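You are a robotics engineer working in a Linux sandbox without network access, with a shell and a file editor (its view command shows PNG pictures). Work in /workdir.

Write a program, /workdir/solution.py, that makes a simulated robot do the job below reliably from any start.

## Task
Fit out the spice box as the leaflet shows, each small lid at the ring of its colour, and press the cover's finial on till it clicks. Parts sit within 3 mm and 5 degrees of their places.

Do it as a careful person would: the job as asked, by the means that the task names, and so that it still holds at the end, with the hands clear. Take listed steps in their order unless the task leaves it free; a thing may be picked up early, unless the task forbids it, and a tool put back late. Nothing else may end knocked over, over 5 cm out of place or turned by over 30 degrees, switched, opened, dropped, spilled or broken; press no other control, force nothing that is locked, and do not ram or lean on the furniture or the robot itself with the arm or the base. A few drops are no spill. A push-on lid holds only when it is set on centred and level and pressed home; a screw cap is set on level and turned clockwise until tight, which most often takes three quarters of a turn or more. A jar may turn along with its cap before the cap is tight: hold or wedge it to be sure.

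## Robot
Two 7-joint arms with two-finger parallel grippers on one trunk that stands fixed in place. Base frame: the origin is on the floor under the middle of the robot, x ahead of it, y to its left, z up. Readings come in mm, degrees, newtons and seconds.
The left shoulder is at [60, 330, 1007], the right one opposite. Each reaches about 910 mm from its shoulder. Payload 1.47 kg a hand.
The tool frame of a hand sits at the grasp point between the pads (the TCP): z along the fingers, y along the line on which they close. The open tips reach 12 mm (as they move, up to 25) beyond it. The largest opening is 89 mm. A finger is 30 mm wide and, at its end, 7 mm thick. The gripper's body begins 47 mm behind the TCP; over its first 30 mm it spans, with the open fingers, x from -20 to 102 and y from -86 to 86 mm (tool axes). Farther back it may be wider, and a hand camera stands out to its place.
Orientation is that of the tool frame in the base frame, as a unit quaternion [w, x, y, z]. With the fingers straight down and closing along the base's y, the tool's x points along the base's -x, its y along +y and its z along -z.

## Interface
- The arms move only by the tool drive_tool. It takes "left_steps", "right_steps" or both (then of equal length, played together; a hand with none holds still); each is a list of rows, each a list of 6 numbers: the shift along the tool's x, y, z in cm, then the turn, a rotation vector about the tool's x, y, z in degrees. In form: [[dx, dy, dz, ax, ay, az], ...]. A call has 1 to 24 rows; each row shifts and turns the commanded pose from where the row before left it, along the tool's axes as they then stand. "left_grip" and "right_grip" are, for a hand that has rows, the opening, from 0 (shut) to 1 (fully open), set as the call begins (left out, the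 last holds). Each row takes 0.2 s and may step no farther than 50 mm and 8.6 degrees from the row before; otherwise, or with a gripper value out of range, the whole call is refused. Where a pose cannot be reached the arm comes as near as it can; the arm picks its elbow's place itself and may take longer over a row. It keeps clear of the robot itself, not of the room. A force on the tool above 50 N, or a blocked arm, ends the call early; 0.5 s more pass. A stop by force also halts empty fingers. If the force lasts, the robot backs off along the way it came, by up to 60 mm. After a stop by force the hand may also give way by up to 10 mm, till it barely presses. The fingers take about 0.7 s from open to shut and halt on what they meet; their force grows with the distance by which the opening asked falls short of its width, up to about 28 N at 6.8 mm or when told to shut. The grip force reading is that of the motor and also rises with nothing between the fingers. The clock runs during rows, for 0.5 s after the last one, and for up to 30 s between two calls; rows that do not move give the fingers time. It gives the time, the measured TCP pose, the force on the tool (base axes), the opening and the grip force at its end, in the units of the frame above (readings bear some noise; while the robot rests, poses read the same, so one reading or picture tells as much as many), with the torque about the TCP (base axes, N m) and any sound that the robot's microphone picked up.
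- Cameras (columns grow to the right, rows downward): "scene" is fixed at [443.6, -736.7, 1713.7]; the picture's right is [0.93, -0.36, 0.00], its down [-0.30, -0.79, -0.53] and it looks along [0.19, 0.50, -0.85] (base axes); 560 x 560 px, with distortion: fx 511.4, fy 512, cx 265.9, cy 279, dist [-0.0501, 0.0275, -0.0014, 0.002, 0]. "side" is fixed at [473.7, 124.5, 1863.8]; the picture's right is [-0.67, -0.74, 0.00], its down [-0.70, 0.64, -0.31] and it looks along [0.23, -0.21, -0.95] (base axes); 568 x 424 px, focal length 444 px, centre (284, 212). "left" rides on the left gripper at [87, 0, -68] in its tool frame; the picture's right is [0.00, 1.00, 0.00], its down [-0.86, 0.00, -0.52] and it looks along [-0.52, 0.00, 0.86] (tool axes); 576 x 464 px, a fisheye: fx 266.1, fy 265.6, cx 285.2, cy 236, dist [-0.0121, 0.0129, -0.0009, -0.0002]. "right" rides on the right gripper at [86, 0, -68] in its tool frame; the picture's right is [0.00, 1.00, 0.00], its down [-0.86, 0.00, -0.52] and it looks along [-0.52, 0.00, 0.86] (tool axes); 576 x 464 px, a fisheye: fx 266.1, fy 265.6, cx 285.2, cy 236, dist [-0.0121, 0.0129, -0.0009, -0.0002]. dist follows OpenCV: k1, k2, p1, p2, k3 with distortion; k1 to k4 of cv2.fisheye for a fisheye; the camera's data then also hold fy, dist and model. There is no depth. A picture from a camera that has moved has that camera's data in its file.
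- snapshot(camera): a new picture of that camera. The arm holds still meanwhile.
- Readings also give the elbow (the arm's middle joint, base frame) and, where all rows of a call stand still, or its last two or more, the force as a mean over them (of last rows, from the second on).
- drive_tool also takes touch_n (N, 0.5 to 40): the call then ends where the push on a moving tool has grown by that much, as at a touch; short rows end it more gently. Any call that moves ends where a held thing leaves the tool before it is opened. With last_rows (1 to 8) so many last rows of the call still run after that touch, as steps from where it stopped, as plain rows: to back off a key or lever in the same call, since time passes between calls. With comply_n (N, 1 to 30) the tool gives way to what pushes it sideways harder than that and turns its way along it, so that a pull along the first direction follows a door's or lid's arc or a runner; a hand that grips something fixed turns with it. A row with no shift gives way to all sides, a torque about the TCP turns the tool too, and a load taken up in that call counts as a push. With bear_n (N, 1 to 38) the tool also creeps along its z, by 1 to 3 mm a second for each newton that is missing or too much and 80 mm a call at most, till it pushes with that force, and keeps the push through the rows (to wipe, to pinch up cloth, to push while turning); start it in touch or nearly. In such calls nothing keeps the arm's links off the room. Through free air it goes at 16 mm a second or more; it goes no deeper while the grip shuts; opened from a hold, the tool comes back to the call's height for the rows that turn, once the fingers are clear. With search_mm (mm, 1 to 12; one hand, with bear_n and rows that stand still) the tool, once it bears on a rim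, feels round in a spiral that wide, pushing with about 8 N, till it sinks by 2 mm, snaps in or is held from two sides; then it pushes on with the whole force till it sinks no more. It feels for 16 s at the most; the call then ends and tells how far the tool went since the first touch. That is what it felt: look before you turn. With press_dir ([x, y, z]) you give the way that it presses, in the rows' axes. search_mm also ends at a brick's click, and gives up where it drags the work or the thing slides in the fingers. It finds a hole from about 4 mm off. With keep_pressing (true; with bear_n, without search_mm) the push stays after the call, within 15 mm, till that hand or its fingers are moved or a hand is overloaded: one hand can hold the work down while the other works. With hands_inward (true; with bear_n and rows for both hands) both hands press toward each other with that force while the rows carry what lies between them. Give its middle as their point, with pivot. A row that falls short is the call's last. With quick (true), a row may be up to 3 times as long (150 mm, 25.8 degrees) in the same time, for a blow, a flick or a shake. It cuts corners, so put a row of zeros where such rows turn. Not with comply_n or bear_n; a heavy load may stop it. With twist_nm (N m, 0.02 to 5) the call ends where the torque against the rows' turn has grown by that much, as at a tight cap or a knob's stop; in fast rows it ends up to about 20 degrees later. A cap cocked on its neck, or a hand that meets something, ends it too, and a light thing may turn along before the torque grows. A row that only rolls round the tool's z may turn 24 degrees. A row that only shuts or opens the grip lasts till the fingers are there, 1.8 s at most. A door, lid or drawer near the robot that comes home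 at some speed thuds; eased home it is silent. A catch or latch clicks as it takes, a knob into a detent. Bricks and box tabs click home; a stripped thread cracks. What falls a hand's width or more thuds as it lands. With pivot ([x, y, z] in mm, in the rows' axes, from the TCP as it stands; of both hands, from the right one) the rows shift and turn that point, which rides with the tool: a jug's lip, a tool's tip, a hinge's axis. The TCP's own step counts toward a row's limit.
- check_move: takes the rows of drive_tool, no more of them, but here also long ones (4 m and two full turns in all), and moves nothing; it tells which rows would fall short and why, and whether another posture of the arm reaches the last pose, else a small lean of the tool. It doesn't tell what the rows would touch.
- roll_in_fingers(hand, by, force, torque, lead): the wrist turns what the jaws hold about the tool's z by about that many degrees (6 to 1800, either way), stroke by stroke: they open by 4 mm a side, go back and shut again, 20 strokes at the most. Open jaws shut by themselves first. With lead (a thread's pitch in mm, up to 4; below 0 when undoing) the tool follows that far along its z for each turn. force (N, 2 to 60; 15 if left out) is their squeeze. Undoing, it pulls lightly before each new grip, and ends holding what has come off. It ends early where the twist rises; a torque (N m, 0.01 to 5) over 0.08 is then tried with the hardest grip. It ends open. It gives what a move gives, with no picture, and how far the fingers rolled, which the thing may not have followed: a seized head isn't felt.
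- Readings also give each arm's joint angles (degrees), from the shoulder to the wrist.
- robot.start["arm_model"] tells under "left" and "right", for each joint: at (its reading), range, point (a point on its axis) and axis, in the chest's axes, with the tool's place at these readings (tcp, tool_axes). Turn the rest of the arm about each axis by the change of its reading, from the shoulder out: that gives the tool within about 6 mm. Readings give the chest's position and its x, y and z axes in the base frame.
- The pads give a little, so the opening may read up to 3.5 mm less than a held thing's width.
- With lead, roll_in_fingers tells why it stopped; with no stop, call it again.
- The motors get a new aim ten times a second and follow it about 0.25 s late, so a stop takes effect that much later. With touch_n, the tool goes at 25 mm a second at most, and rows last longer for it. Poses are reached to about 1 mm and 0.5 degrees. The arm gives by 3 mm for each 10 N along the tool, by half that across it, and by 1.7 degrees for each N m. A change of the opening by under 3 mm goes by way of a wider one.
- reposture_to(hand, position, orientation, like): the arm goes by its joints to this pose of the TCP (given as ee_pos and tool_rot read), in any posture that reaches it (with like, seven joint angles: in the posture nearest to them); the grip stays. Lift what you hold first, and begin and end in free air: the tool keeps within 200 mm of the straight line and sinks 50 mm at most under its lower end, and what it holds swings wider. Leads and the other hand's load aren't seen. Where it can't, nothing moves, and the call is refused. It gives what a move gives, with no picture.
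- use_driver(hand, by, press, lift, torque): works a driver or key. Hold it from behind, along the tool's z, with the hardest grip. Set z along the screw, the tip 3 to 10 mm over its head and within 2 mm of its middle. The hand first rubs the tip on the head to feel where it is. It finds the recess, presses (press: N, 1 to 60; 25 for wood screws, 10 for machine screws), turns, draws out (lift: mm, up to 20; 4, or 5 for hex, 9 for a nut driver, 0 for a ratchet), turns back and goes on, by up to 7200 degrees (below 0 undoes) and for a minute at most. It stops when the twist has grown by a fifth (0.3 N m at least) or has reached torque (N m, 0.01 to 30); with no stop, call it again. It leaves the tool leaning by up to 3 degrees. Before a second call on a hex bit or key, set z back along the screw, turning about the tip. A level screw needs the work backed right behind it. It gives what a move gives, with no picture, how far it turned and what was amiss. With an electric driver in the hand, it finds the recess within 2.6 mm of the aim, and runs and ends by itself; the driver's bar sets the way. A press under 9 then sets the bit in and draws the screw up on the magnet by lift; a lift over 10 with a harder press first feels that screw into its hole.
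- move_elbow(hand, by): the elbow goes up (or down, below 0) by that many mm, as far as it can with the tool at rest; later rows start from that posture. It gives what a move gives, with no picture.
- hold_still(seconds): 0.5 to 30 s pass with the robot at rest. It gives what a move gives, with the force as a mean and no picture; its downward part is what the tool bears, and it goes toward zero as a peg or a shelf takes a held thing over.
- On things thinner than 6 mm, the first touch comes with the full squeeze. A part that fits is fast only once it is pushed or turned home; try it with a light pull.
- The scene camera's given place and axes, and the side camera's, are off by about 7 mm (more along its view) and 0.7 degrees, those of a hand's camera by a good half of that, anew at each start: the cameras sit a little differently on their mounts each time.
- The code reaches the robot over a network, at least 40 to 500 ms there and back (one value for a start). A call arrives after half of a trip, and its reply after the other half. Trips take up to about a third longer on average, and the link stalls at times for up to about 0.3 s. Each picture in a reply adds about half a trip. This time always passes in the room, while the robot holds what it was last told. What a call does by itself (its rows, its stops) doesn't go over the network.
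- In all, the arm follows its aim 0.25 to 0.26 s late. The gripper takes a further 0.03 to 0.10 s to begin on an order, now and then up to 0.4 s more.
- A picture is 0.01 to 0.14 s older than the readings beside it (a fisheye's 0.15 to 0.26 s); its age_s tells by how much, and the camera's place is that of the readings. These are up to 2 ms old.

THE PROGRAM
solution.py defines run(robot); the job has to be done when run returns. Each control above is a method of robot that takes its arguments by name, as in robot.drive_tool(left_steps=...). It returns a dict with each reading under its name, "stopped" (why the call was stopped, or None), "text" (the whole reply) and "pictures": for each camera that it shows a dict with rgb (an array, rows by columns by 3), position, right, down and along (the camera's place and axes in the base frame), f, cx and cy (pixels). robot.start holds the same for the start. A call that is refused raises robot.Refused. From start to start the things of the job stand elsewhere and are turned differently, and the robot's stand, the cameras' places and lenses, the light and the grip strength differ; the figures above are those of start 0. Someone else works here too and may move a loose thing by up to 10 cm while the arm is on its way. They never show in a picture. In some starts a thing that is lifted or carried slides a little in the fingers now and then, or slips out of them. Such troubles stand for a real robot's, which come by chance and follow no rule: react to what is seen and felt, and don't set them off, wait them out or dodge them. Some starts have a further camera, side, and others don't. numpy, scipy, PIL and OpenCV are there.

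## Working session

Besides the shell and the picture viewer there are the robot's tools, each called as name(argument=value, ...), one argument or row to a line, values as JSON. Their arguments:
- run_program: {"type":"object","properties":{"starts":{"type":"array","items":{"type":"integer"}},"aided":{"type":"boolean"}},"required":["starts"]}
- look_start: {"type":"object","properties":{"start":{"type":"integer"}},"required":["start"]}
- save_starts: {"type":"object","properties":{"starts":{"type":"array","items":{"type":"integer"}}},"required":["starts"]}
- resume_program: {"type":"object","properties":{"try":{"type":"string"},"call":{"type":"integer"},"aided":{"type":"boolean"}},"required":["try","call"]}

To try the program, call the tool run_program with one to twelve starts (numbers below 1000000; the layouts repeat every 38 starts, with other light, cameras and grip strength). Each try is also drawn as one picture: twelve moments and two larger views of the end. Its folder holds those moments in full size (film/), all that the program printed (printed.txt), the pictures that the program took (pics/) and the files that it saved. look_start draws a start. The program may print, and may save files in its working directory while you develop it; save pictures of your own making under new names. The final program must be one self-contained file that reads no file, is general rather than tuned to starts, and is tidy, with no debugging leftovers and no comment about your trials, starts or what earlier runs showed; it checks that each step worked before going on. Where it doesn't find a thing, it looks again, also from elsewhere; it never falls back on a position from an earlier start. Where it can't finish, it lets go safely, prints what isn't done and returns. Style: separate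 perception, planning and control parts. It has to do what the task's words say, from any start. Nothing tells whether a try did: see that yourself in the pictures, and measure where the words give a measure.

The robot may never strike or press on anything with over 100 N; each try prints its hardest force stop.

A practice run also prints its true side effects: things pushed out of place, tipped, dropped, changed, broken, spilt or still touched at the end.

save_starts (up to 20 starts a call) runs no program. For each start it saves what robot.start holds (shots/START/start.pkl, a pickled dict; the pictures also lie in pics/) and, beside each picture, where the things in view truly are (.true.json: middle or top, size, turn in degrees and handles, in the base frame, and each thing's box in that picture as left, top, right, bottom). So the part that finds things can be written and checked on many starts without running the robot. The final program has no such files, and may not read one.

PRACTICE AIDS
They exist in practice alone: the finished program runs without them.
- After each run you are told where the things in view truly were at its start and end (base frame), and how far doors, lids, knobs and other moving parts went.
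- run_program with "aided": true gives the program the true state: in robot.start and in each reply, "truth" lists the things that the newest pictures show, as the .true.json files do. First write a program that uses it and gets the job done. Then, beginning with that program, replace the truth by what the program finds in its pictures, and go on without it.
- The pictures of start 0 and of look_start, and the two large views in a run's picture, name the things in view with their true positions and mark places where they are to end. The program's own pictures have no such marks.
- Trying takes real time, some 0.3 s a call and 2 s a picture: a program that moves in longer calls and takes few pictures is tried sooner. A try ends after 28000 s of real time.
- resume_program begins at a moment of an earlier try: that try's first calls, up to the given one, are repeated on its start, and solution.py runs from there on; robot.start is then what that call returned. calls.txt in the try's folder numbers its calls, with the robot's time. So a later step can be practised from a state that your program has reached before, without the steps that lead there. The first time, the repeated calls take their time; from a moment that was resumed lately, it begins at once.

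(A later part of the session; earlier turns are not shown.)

run_program(
  starts=[201,203,204,205,206,207,208,209,210,211,212,213],
)

```text
start 201: the program ran to its end; ended at 930 s after 616 calls; force stops 0; side effects: none; picture: runs/037_start201/film.png
truly, at the start (base frame, mm): spice box middle [770.0, -150.0, 755.0], turned -90.0 degrees; wooden liner middle [806.0, 122.0, 748.0], turned -65.0 degrees; spice cup middle [570.0, 271.0, 758.0], turned -70.0 degrees; white cup lid middle [675.0, -391.0, 753.0], turned -81.0 degrees; spice cup middle [569.0, 189.0, 758.0], turned -106.0 degrees; red cup lid middle [595.0, -467.0, 753.0], turned -90.0 degrees; spice cup middle [574.0, 106.0, 758.0], turned -85.0 degrees; orange cup lid middle [656.0, -542.0, 753.0], turned -89.0 degrees; spice cup middle [592.0, -15.0, 758.0], turned -81.0 degrees; yellow cup lid middle [585.0, -286.0, 753.0], turned -70.0 degrees; spice cup middle [674.0, 288.0, 758.0], turned -73.0 degrees; green cup lid middle [667.0, -469.0, 753.0], turned -82.0 degrees; spice cup middle [657.0, 165.0, 758.0], turned -84.0 degrees; blue cup lid middle [564.0, -551.0, 753.0], turned -83.0 degrees; spice cup middle [645.0, 92.0, 758.0], turned -82.0 degrees; purple cup lid middle [593.0, -384.0, 753.0], turned -73.0 degrees
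truly, at the end (base frame, mm): spice box middle [770.0, -150.0, 755.0], turned -90.0 degrees; wooden liner middle [771.0, -150.0, 752.0], turned -89.0 degrees; spice cup middle [703.0, -151.0, 762.0], turned -115.0 degrees; white cup lid middle [771.0, -151.0, 787.0], turned -72.0 degrees; spice cup middle [728.0, -98.0, 762.0], turned -130.0 degrees; red cup lid middle [832.0, -120.0, 787.0], turned -63.0 degrees; spice cup middle [787.0, -217.0, 762.0], turned -116.0 degrees; orange cup lid middle [786.0, -85.0, 787.0], turned -51.0 degrees; spice cup middle [833.0, -179.0, 762.0], turned -71.0 degrees; yellow cup lid middle [729.0, -98.0, 787.0], turned -56.0 degrees; spice cup middle [729.0, -204.0, 762.0], turned -108.0 degrees; green cup lid middle [703.0, -151.0, 787.0], turned -57.0 degrees; spice cup middle [771.0, -151.0, 762.0], turned -109.0 degrees; blue cup lid middle [730.0, -203.0, 787.0], turned -48.0 degrees; spice cup middle [785.0, -84.0, 762.0], turned -114.0 degrees; purple cup lid middle [788.0, -217.0, 787.0], turned -58.0 degrees
Trying again: a part has slipped out of the fingers.

start 203: the program ran to its end; ended at 1129 s after 689 calls; force stops 0; side effects: none; picture: runs/037_start203/film.png
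truly, at the start (base frame, mm): spice box middle [807.0, -150.0, 755.0], turned -89.0 degrees; wooden liner middle [857.0, 130.0, 748.0], turned -73.0 degrees; spice cup middle [606.0, 306.0, 758.0], turned -74.0 degrees; white cup lid middle [665.0, -379.0, 753.0], turned -89.0 degrees; spice cup middle [581.0, 164.0, 758.0], turned -95.0 degrees; red cup lid middle [591.0, -462.0, 753.0], turned -84.0 degrees; spice cup middle [568.0, 93.0, 758.0], turned -96.0 degrees; orange cup lid middle [657.0, -565.0, 753.0], turned -64.0 degrees; spice cup middle [583.0, -80.0, 758.0], turned -123.0 degrees; yellow cup lid middle [584.0, -287.0, 753.0], turned -80.0 degrees; spice cup middle [628.0, 231.0, 758.0], turned -91.0 degrees; green cup lid middle [670.0, -446.0, 753.0], turned -91.0 degrees; spice cup middle [688.0, 154.0, 758.0], turned -95.0 degrees; blue cup lid middle [569.0, -566.0, 753.0], turned -82.0 degrees; spice cup middle [567.0, 16.0, 758.0], turned -78.0 degrees; purple cup lid middle [588.0, -356.0, 753.0], turned -91.0 degrees
truly, at the end (base frame, mm): spice box middle [807.0, -150.0, 755.0], turned -88.0 degrees; wooden liner middle [808.0, -150.0, 752.0], turned -88.0 degrees; spice cup middle [741.0, -153.0, 762.0], turned -118.0 degrees; white cup lid middle [810.0, -151.0, 787.0], turned -70.0 degrees; spice cup middle [764.0, -99.0, 762.0], turned -121.0 degrees; red cup lid middle [869.0, -119.0, 787.0], turned -55.0 degrees; spice cup middle [809.0, -150.0, 762.0], turned -122.0 degrees; orange cup lid middle [822.0, -83.0, 787.0], turned -24.0 degrees; spice cup middle [870.0, -178.0, 762.0], turned -137.0 degrees; yellow cup lid middle [765.0, -100.0, 787.0], turned -67.0 degrees; spice cup middle [768.0, -205.0, 762.0], turned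 -136.0 degrees; green cup lid middle [741.0, -154.0, 787.0], turned -65.0 degrees; spice cup middle [826.0, -216.0, 762.0], turned -115.0 degrees; blue cup lid middle [768.0, -205.0, 787.0], turned -47.0 degrees; spice cup middle [822.0, -83.0, 762.0], turned -104.0 degrees; purple cup lid middle [826.0, -217.0, 787.0], turned -79.0 degrees
Trying again: a part has slipped out of the fingers.
Trying again: a part has slipped out of the fingers.

start 204: the program ran to its end; ended at 1000 s after 634 calls; force stops 0; side effects: none; picture: runs/037_start204/film.png
truly, at the start (base frame, mm): spice box middle [770.0, -150.0, 755.0], turned -90.0 degrees; wooden liner middle [849.0, 140.0, 748.0], turned -77.0 degrees; spice cup middle [665.0, 324.0, 758.0], turned -77.0 degrees; white cup lid middle [658.0, -378.0, 753.0], turned -89.0 degrees; spice cup middle [583.0, 160.0, 758.0], turned -84.0 degrees; red cup lid middle [573.0, -466.0, 753.0], turned -102.0 degrees; spice cup middle [576.0, 91.0, 758.0], turned -104.0 degrees; orange cup lid middle [667.0, -523.0, 753.0], turned -94.0 degrees; spice cup middle [584.0, 10.0, 758.0], turned -110.0 degrees; yellow cup lid middle [568.0, -293.0, 753.0], turned -99.0 degrees; spice cup middle [569.0, 247.0, 758.0], turned -101.0 degrees; green cup lid middle [654.0, -450.0, 753.0], turned -105.0 degrees; spice cup middle [683.0, 192.0, 758.0], turned -122.0 degrees; blue cup lid middle [576.0, -563.0, 753.0], turned -111.0 degrees; spice cup middle [687.0, 69.0, 758.0], turned -82.0 degrees; purple cup lid middle [576.0, -366.0, 753.0], turned -70.0 degrees
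truly, at the end (base frame, mm): spice box middle [770.0, -150.0, 755.0], turned -90.0 degrees; wooden liner middle [769.0, -150.0, 752.0], turned -90.0 degrees; spice cup middle [701.0, -150.0, 762.0], turned -120.0 degrees; white cup lid middle [771.0, -149.0, 787.0], turned -68.0 degrees; spice cup middle [728.0, -97.0, 762.0], turned -105.0 degrees; red cup lid middle [831.0, -120.0, 787.0], turned -68.0 degrees; spice cup middle [785.0, -215.0, 762.0], turned -135.0 degrees; orange cup lid middle [786.0, -83.0, 787.0], turned -58.0 degrees; spice cup middle [786.0, -83.0, 762.0], turned -136.0 degrees; yellow cup lid middle [729.0, -96.0, 787.0], turned -84.0 degrees; spice cup middle [727.0, -203.0, 762.0], turned -138.0 degrees; green cup lid middle [702.0, -150.0, 787.0], turned -79.0 degrees; spice cup middle [770.0, -149.0, 762.0], turned -149.0 degrees; blue cup lid middle [727.0, -202.0, 787.0], turned -73.0 degrees; spice cup middle [831.0, -179.0, 762.0], turned -74.0 degrees; purple cup lid middle [785.0, -215.0, 787.0], turned -57.0 degrees
Trying again: the cup is not where it was.

start 205: the program ran to its end; ended at 870 s after 545 calls; force stops 0; side effects: none; picture: runs/037_start205/film.png
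truly, at the start (base frame, mm): spice box middle [756.0, -151.0, 755.0], turned -90.0 degrees; wooden liner middle [821.0, 117.0, 748.0], turned -65.0 degrees; spice cup middle [632.0, 316.0, 758.0], turned -72.0 degrees; white cup lid middle [659.0, -394.0, 753.0], turned -94.0 degrees; spice cup middle [573.0, 190.0, 758.0], turned -65.0 degrees; red cup lid middle [583.0, -487.0, 753.0], turned -89.0 degrees; spice cup middle [569.0, 121.0, 758.0], turned -92.0 degrees; orange cup lid middle [669.0, -534.0, 753.0], turned -101.0 degrees; spice cup middle [570.0, 0.0, 758.0], turned -100.0 degrees; yellow cup lid middle [568.0, -297.0, 753.0], turned -106.0 degrees; spice cup middle [713.0, 283.0, 758.0], turned -86.0 degrees; green cup lid middle [662.0, -458.0, 753.0], turned -90.0 degrees; spice cup middle [660.0, 200.0, 758.0], turned -87.0 degrees; blue cup lid middle [585.0, -572.0, 753.0], turned -84.0 degrees; spice cup middle [648.0, 100.0, 758.0], turned -111.0 degrees; purple cup lid middle [587.0, -396.0, 753.0], turned -74.0 degrees
truly, at the end (base frame, mm): spice box middle [756.0, -150.0, 755.0], turned -90.0 degrees; wooden liner middle [756.0, -151.0, 752.0], turned -89.0 degrees; spice cup middle [689.0, -152.0, 762.0], turned -115.0 degrees; white cup lid middle [757.0, -152.0, 787.0], turned -74.0 degrees; spice cup middle [713.0, -99.0, 762.0], turned -90.0 degrees; red cup lid middle [817.0, -121.0, 787.0], turned -57.0 degrees; spice cup middle [773.0, -216.0, 762.0], turned -124.0 degrees; orange cup lid middle [771.0, -85.0, 787.0], turned -63.0 degrees; spice cup middle [818.0, -180.0, 762.0], turned -92.0 degrees; yellow cup lid middle [713.0, -100.0, 787.0], turned -90.0 degrees; spice cup middle [714.0, -205.0, 762.0], turned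 -122.0 degrees; green cup lid middle [689.0, -152.0, 787.0], turned -62.0 degrees; spice cup middle [757.0, -151.0, 762.0], turned -113.0 degrees; blue cup lid middle [715.0, -205.0, 787.0], turned -48.0 degrees; spice cup middle [771.0, -85.0, 762.0], turned -137.0 degrees; purple cup lid middle [773.0, -217.0, 787.0], turned -58.0 degrees

start 206: the program ran to its end; ended at 1219 s after 713 calls; force stops 0; side effects: none; picture: runs/037_start206/film.png
truly, at the start (base frame, mm): spice box middle [770.0, -150.0, 755.0], turned -90.0 degrees; wooden liner middle [818.0, 121.0, 748.0], turned -69.0 degrees; spice cup middle [587.0, 296.0, 758.0], turned -52.0 degrees; white cup lid middle [649.0, -375.0, 753.0], turned -90.0 degrees; spice cup middle [572.0, 206.0, 758.0], turned -98.0 degrees; red cup lid middle [588.0, -473.0, 753.0], turned -85.0 degrees; spice cup middle [581.0, 127.0, 758.0], turned -111.0 degrees; orange cup lid middle [657.0, -545.0, 753.0], turned -91.0 degrees; spice cup middle [592.0, 9.0, 758.0], turned -96.0 degrees; yellow cup lid middle [584.0, -284.0, 753.0], turned -109.0 degrees; spice cup middle [661.0, 235.0, 758.0], turned -91.0 degrees; green cup lid middle [659.0, -459.0, 753.0], turned -90.0 degrees; spice cup middle [654.0, 163.0, 758.0], turned -95.0 degrees; blue cup lid middle [590.0, -598.0, 753.0], turned -96.0 degrees; spice cup middle [656.0, 100.0, 758.0], turned -91.0 degrees; purple cup lid middle [571.0, -396.0, 753.0], turned -101.0 degrees
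truly, at the end (base frame, mm): spice box middle [770.0, -151.0, 755.0], turned -90.0 degrees; wooden liner middle [770.0, -152.0, 752.0], turned -89.0 degrees; spice cup middle [701.0, -153.0, 762.0], turned -96.0 degrees; white cup lid middle [771.0, -153.0, 787.0], turned -71.0 degrees; spice cup middle [728.0, -206.0, 762.0], turned -134.0 degrees; red cup lid middle [832.0, -122.0, 787.0], turned -55.0 degrees; spice cup middle [771.0, -152.0, 762.0], turned -136.0 degrees; orange cup lid middle [786.0, -86.0, 787.0], turned -53.0 degrees; spice cup middle [832.0, -181.0, 762.0], turned -86.0 degrees; yellow cup lid middle [728.0, -99.0, 787.0], turned -95.0 degrees; spice cup middle [728.0, -99.0, 762.0], turned -114.0 degrees; green cup lid middle [701.0, -153.0, 787.0], turned -63.0 degrees; spice cup middle [786.0, -219.0, 762.0], turned -126.0 degrees; blue cup lid middle [727.0, -206.0, 787.0], turned -64.0 degrees; spice cup middle [785.0, -86.0, 762.0], turned -117.0 degrees; purple cup lid middle [787.0, -219.0, 787.0], turned -89.0 degrees
Trying again: a part has slipped out of the fingers.

start 207: the program ran to its end; ended at 1022 s after 587 calls; force stops 0; side effects: none; picture: runs/037_start207/film.png
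truly, at the start (base frame, mm): spice box middle [770.0, -150.0, 755.0], turned -90.0 degrees; wooden liner middle [812.0, 112.0, 748.0], turned -68.0 degrees; spice cup middle [654.0, 314.0, 758.0], turned -108.0 degrees; white cup lid middle [665.0, -389.0, 753.0], turned -88.0 degrees; spice cup middle [572.0, 177.0, 758.0], turned -106.0 degrees; red cup lid middle [588.0, -459.0, 753.0], turned -80.0 degrees; spice cup middle [592.0, 89.0, 758.0], turned -102.0 degrees; orange cup lid middle [652.0, -581.0, 753.0], turned -98.0 degrees; spice cup middle [580.0, 13.0, 758.0], turned -61.0 degrees; yellow cup lid middle [565.0, -313.0, 753.0], turned -85.0 degrees; spice cup middle [725.0, 272.0, 758.0], turned -83.0 degrees; green cup lid middle [663.0, -511.0, 753.0], turned -84.0 degrees; spice cup middle [649.0, 186.0, 758.0], turned -110.0 degrees; blue cup lid middle [576.0, -571.0, 753.0], turned -72.0 degrees; spice cup middle [659.0, 91.0, 758.0], turned -89.0 degrees; purple cup lid middle [574.0, -385.0, 753.0], turned -104.0 degrees
truly, at the end (base frame, mm): spice box middle [770.0, -150.0, 755.0], turned -90.0 degrees; wooden liner middle [771.0, -150.0, 752.0], turned -90.0 degrees; spice cup middle [704.0, -150.0, 762.0], turned -149.0 degrees; white cup lid middle [772.0, -150.0, 787.0], turned -68.0 degrees; spice cup middle [729.0, -97.0, 762.0], turned -129.0 degrees; red cup lid middle [832.0, -121.0, 787.0], turned -51.0 degrees; spice cup middle [786.0, -216.0, 762.0], turned -133.0 degrees; orange cup lid middle [786.0, -83.0, 787.0], turned -56.0 degrees; spice cup middle [833.0, -179.0, 762.0], turned -54.0 degrees; yellow cup lid middle [730.0, -97.0, 787.0], turned -68.0 degrees; spice cup middle [728.0, -203.0, 762.0], turned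 -116.0 degrees; green cup lid middle [704.0, -150.0, 787.0], turned -52.0 degrees; spice cup middle [771.0, -149.0, 762.0], turned -135.0 degrees; blue cup lid middle [729.0, -203.0, 787.0], turned -36.0 degrees; spice cup middle [786.0, -83.0, 762.0], turned -115.0 degrees; purple cup lid middle [786.0, -216.0, 787.0], turned -90.0 degrees

start 208: the program ran to its end; ended at 1388 s after 796 calls; force stops 0; side effects: none; picture: runs/037_start208/film.png
truly, at the start (base frame, mm): spice box middle [731.0, -150.0, 755.0], turned -91.0 degrees; wooden liner middle [859.0, 150.0, 748.0], turned -85.0 degrees; spice cup middle [651.0, 310.0, 758.0], turned -115.0 degrees; white cup lid middle [696.0, -372.0, 753.0], turned -84.0 degrees; spice cup middle [565.0, 175.0, 758.0], turned -90.0 degrees; red cup lid middle [592.0, -461.0, 753.0], turned -89.0 degrees; spice cup middle [566.0, 72.0, 758.0], turned -88.0 degrees; orange cup lid middle [701.0, -595.0, 753.0], turned -92.0 degrees; spice cup middle [584.0, -7.0, 758.0], turned -91.0 degrees; yellow cup lid middle [568.0, -230.0, 753.0], turned -79.0 degrees; spice cup middle [702.0, 220.0, 758.0], turned -92.0 degrees; green cup lid middle [689.0, -468.0, 753.0], turned -74.0 degrees; spice cup middle [634.0, 178.0, 758.0], turned -82.0 degrees; blue cup lid middle [597.0, -588.0, 753.0], turned -113.0 degrees; spice cup middle [643.0, 101.0, 758.0], turned -98.0 degrees; purple cup lid middle [624.0, -386.0, 753.0], turned -70.0 degrees
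truly, at the end (base frame, mm): spice box middle [732.0, -150.0, 755.0], turned -91.0 degrees; wooden liner middle [731.0, -149.0, 752.0], turned -91.0 degrees; spice cup middle [663.0, -149.0, 762.0], turned -171.0 degrees; white cup lid middle [732.0, -149.0, 787.0], turned -65.0 degrees; spice cup middle [689.0, -95.0, 762.0], turned -114.0 degrees; red cup lid middle [794.0, -121.0, 787.0], turned -60.0 degrees; spice cup middle [731.0, -149.0, 762.0], turned -110.0 degrees; orange cup lid middle [748.0, -82.0, 787.0], turned -51.0 degrees; spice cup middle [793.0, -180.0, 762.0], turned -81.0 degrees; yellow cup lid middle [689.0, -95.0, 787.0], turned -70.0 degrees; spice cup middle [688.0, -202.0, 762.0], turned -117.0 degrees; green cup lid middle [663.0, -150.0, 787.0], turned -45.0 degrees; spice cup middle [745.0, -216.0, 762.0], turned -114.0 degrees; blue cup lid middle [688.0, -202.0, 787.0], turned -75.0 degrees; spice cup middle [747.0, -83.0, 762.0], turned -120.0 degrees; purple cup lid middle [744.0, -216.0, 787.0], turned -54.0 degrees
Trying again: a part has slipped out of the fingers.
Trying again: a part has slipped out of the fingers.

start 209: the program ran to its end; ended at 842 s after 539 calls; force stops 0; side effects: none; picture: runs/037_start209/film.png
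truly, at the start (base frame, mm): spice box middle [770.0, -150.0, 755.0], turned -90.0 degrees; wooden liner middle [833.0, 142.0, 748.0], turned -61.0 degrees; spice cup middle [576.0, 239.0, 758.0], turned -97.0 degrees; white cup lid middle [662.0, -380.0, 753.0], turned -108.0 degrees; spice cup middle [570.0, 167.0, 758.0], turned -83.0 degrees; red cup lid middle [574.0, -468.0, 753.0], turned -107.0 degrees; spice cup middle [568.0, 86.0, 758.0], turned -80.0 degrees; orange cup lid middle [701.0, -542.0, 753.0], turned -78.0 degrees; spice cup middle [586.0, -18.0, 758.0], turned -54.0 degrees; yellow cup lid middle [587.0, -260.0, 753.0], turned -101.0 degrees; spice cup middle [662.0, 232.0, 758.0], turned -90.0 degrees; green cup lid middle [661.0, -462.0, 753.0], turned -94.0 degrees; spice cup middle [644.0, 153.0, 758.0], turned -77.0 degrees; blue cup lid middle [565.0, -556.0, 753.0], turned -88.0 degrees; spice cup middle [649.0, 65.0, 758.0], turned -93.0 degrees; purple cup lid middle [576.0, -369.0, 753.0], turned -59.0 degrees
truly, at the end (base frame, mm): spice box middle [770.0, -150.0, 755.0], turned -90.0 degrees; wooden liner middle [771.0, -150.0, 752.0], turned -90.0 degrees; spice cup middle [703.0, -150.0, 762.0], turned -140.0 degrees; white cup lid middle [772.0, -149.0, 787.0], turned -89.0 degrees; spice cup middle [729.0, -97.0, 762.0], turned -107.0 degrees; red cup lid middle [832.0, -119.0, 787.0], turned -78.0 degrees; spice cup middle [787.0, -216.0, 762.0], turned -113.0 degrees; orange cup lid middle [786.0, -83.0, 787.0], turned -41.0 degrees; spice cup middle [833.0, -179.0, 762.0], turned -42.0 degrees; yellow cup lid middle [730.0, -97.0, 787.0], turned -90.0 degrees; spice cup middle [730.0, -204.0, 762.0], turned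 -122.0 degrees; green cup lid middle [704.0, -150.0, 787.0], turned -66.0 degrees; spice cup middle [771.0, -150.0, 762.0], turned -104.0 degrees; blue cup lid middle [730.0, -205.0, 787.0], turned -53.0 degrees; spice cup middle [786.0, -83.0, 762.0], turned -115.0 degrees; purple cup lid middle [788.0, -216.0, 787.0], turned -47.0 degrees

start 210: the program ran to its end; ended at 970 s after 631 calls; force stops 0; side effects: none; picture: runs/037_start210/film.png
truly, at the start (base frame, mm): spice box middle [819.0, -137.0, 755.0], turned -83.0 degrees; wooden liner middle [819.0, 149.0, 748.0], turned -52.0 degrees; spice cup middle [584.0, 240.0, 758.0], turned -83.0 degrees; white cup lid middle [664.0, -364.0, 753.0], turned -92.0 degrees; spice cup middle [570.0, 157.0, 758.0], turned -85.0 degrees; red cup lid middle [579.0, -481.0, 753.0], turned -78.0 degrees; spice cup middle [595.0, 79.0, 758.0], turned -76.0 degrees; orange cup lid middle [684.0, -578.0, 753.0], turned -117.0 degrees; spice cup middle [596.0, 11.0, 758.0], turned -95.0 degrees; yellow cup lid middle [643.0, -198.0, 753.0], turned -76.0 degrees; spice cup middle [657.0, 255.0, 758.0], turned -100.0 degrees; green cup lid middle [653.0, -457.0, 753.0], turned -83.0 degrees; spice cup middle [649.0, 165.0, 758.0], turned -86.0 degrees; blue cup lid middle [589.0, -578.0, 753.0], turned -87.0 degrees; spice cup middle [662.0, 78.0, 758.0], turned -90.0 degrees; purple cup lid middle [599.0, -306.0, 753.0], turned -89.0 degrees
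truly, at the end (base frame, mm): spice box middle [820.0, -137.0, 755.0], turned -83.0 degrees; wooden liner middle [819.0, -137.0, 752.0], turned -83.0 degrees; spice cup middle [752.0, -146.0, 762.0], turned -117.0 degrees; white cup lid middle [820.0, -137.0, 787.0], turned -74.0 degrees; spice cup middle [771.0, -89.0, 762.0], turned -109.0 degrees; red cup lid middle [876.0, -100.0, 787.0], turned -56.0 degrees; spice cup middle [843.0, -201.0, 762.0], turned -104.0 degrees; orange cup lid middle [827.0, -69.0, 787.0], turned -76.0 degrees; spice cup middle [826.0, -70.0, 762.0], turned -107.0 degrees; yellow cup lid middle [772.0, -89.0, 787.0], turned -70.0 degrees; spice cup middle [784.0, -195.0, 762.0], turned -136.0 degrees; green cup lid middle [752.0, -146.0, 787.0], turned -56.0 degrees; spice cup middle [819.0, -137.0, 762.0], turned -110.0 degrees; blue cup lid middle [784.0, -194.0, 787.0], turned -50.0 degrees; spice cup middle [883.0, -158.0, 762.0], turned -112.0 degrees; purple cup lid middle [843.0, -200.0, 787.0], turned -82.0 degrees
Trying again: the fingers missed the lid.

start 211: the program ran to its end; ended at 218 s after 153 calls; force stops 0; side effects: none; picture: runs/037_start211/film.png
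truly, at the start (base frame, mm): spice box middle [769.0, -150.0, 755.0], turned -93.0 degrees; wooden liner middle [849.0, 116.0, 748.0], turned -79.0 degrees; spice cup middle [592.0, 266.0, 758.0], turned -76.0 degrees; white cup lid middle [664.0, -377.0, 753.0], turned -103.0 degrees; spice cup middle [570.0, 182.0, 758.0], turned -107.0 degrees; red cup lid middle [571.0, -482.0, 753.0], turned -98.0 degrees; spice cup middle [593.0, 84.0, 758.0], turned -84.0 degrees; orange cup lid middle [667.0, -543.0, 753.0], turned -62.0 degrees; spice cup middle [574.0, 11.0, 758.0], turned -69.0 degrees; yellow cup lid middle [573.0, -312.0, 753.0], turned -78.0 degrees; spice cup middle [687.0, 279.0, 758.0], turned -85.0 degrees; green cup lid middle [672.0, -451.0, 753.0], turned -81.0 degrees; spice cup middle [646.0, 183.0, 758.0], turned -98.0 degrees; blue cup lid middle [585.0, -587.0, 753.0], turned -76.0 degrees; spice cup middle [691.0, 69.0, 758.0], turned -72.0 degrees; purple cup lid middle [587.0, -387.0, 753.0], turned -84.0 degrees
truly, at the end (base frame, mm): spice box middle [836.0, -170.0, 755.0], turned -93.0 degrees; wooden liner middle [849.0, 116.0, 748.0], turned -79.0 degrees; spice cup middle [592.0, 266.0, 758.0], turned -76.0 degrees; white cup lid middle [664.0, -377.0, 753.0], turned -103.0 degrees; spice cup middle [570.0, 182.0, 758.0], turned -107.0 degrees; red cup lid middle [571.0, -482.0, 753.0], turned -98.0 degrees; spice cup middle [593.0, 84.0, 758.0], turned -84.0 degrees; orange cup lid middle [667.0, -543.0, 753.0], turned -62.0 degrees; spice cup middle [574.0, 11.0, 758.0], turned -69.0 degrees; yellow cup lid middle [573.0, -312.0, 753.0], turned -78.0 degrees; spice cup middle [687.0, 279.0, 758.0], turned -85.0 degrees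; green cup lid middle [672.0, -451.0, 753.0], turned -81.0 degrees; spice cup middle [646.0, 183.0, 758.0], turned -98.0 degrees; blue cup lid middle [585.0, -587.0, 753.0], turned -76.0 degrees; spice cup middle [691.0, 69.0, 758.0], turned -72.0 degrees; purple cup lid middle [587.0, -387.0, 753.0], turned -84.0 degrees
Trying again: the liner or the box is out of reach.
Trying again: the liner or the box is out of reach.
Trying again: the liner or the box is out of reach.
Trying again: the liner or the box is out of reach.
Trying again: the liner or the box is out of reach.
Not done: liner, cups, lids, cover, finial; the liner or the box is out of reach.

start 212: the program ran to its end; ended at 885 s after 538 calls; force stops 0; side effects: none; picture: runs/037_start212/film.png
truly, at the start (base frame, mm): spice box middle [768.0, -151.0, 755.0], turned -92.0 degrees; wooden liner middle [816.0, 148.0, 748.0], turned -57.0 degrees; spice cup middle [615.0, 314.0, 758.0], turned -86.0 degrees; white cup lid middle [659.0, -366.0, 753.0], turned -80.0 degrees; spice cup middle [583.0, 223.0, 758.0], turned -97.0 degrees; red cup lid middle [574.0, -467.0, 753.0], turned -99.0 degrees; spice cup middle [575.0, 105.0, 758.0], turned -100.0 degrees; orange cup lid middle [655.0, -550.0, 753.0], turned -83.0 degrees; spice cup middle [588.0, 10.0, 758.0], turned -104.0 degrees; yellow cup lid middle [578.0, -230.0, 753.0], turned -106.0 degrees; spice cup middle [662.0, 238.0, 758.0], turned -90.0 degrees; green cup lid middle [661.0, -473.0, 753.0], turned -77.0 degrees; spice cup middle [654.0, 161.0, 758.0], turned -88.0 degrees; blue cup lid middle [569.0, -596.0, 753.0], turned -94.0 degrees; spice cup middle [653.0, 82.0, 758.0], turned -76.0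 degrees; purple cup lid middle [576.0, -384.0, 753.0], turned -88.0 degrees
truly, at the end (base frame, mm): spice box middle [768.0, -151.0, 755.0], turned -92.0 degrees; wooden liner middle [769.0, -150.0, 752.0], turned -93.0 degrees; spice cup middle [702.0, -147.0, 762.0], turned -139.0 degrees; white cup lid middle [770.0, -150.0, 787.0], turned -62.0 degrees; spice cup middle [725.0, -201.0, 762.0], turned -134.0 degrees; red cup lid middle [833.0, -124.0, 787.0], turned -69.0 degrees; spice cup middle [769.0, -150.0, 762.0], turned -128.0 degrees; orange cup lid middle [787.0, -84.0, 787.0], turned -44.0 degrees; spice cup middle [829.0, -182.0, 762.0], turned -95.0 degrees; yellow cup lid middle [730.0, -95.0, 787.0], turned -98.0 degrees; spice cup middle [730.0, -95.0, 762.0], turned -114.0 degrees; green cup lid middle [702.0, -146.0, 787.0], turned -47.0 degrees; spice cup middle [782.0, -217.0, 762.0], turned -117.0 degrees; blue cup lid middle [725.0, -201.0, 787.0], turned -56.0 degrees; spice cup middle [786.0, -84.0, 762.0], turned -101.0 degrees; purple cup lid middle [783.0, -216.0, 787.0], turned -73.0 degrees

start 213: the program ran to its end; ended at 1545 s after 844 calls; force stops 0; side effects: none; picture: runs/037_start213/film.png
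truly, at the start (base frame, mm): spice box middle [770.0, -150.0, 755.0], turned -90.0 degrees; wooden liner middle [817.0, 137.0, 748.0], turned -65.0 degrees; spice cup middle [639.0, 320.0, 758.0], turned -73.0 degrees; white cup lid middle [674.0, -377.0, 753.0], turned -83.0 degrees; spice cup middle [572.0, 213.0, 758.0], turned -93.0 degrees; red cup lid middle [567.0, -477.0, 753.0], turned -78.0 degrees; spice cup middle [581.0, 104.0, 758.0], turned -79.0 degrees; orange cup lid middle [663.0, -539.0, 753.0], turned -97.0 degrees; spice cup middle [595.0, -54.0, 758.0], turned -77.0 degrees; yellow cup lid middle [595.0, -303.0, 753.0], turned -84.0 degrees; spice cup middle [644.0, 229.0, 758.0], turned -100.0 degrees; green cup lid middle [675.0, -448.0, 753.0], turned -101.0 degrees; spice cup middle [659.0, 158.0, 758.0], turned -87.0 degrees; blue cup lid middle [583.0, -571.0, 753.0], turned -109.0 degrees; spice cup middle [657.0, 67.0, 758.0], turned -101.0 degrees; purple cup lid middle [577.0, -387.0, 753.0], turned -89.0 degrees
truly, at the end (base frame, mm): spice box middle [770.0, -151.0, 755.0], turned -90.0 degrees; wooden liner middle [769.0, -152.0, 752.0], turned -88.0 degrees; spice cup middle [702.0, -154.0, 762.0], turned -118.0 degrees; white cup lid middle [771.0, -151.0, 787.0], turned -64.0 degrees; spice cup middle [729.0, -206.0, 762.0], turned -131.0 degrees; red cup lid middle [831.0, -120.0, 787.0], turned -46.0 degrees; spice cup middle [787.0, -218.0, 762.0], turned -112.0 degrees; orange cup lid middle [784.0, -84.0, 787.0], turned -59.0 degrees; spice cup middle [833.0, -179.0, 762.0], turned -72.0 degrees; yellow cup lid middle [725.0, -100.0, 787.0], turned -64.0 degrees; spice cup middle [725.0, -100.0, 762.0], turned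 -126.0 degrees; green cup lid middle [703.0, -153.0, 787.0], turned -75.0 degrees; spice cup middle [770.0, -151.0, 762.0], turned -110.0 degrees; blue cup lid middle [730.0, -205.0, 787.0], turned -74.0 degrees; spice cup middle [783.0, -85.0, 762.0], turned -126.0 degrees; purple cup lid middle [788.0, -218.0, 787.0], turned -74.0 degrees
Trying again: a part has slipped out of the fingers.
Trying again: a part has slipped out of the fingers.
```

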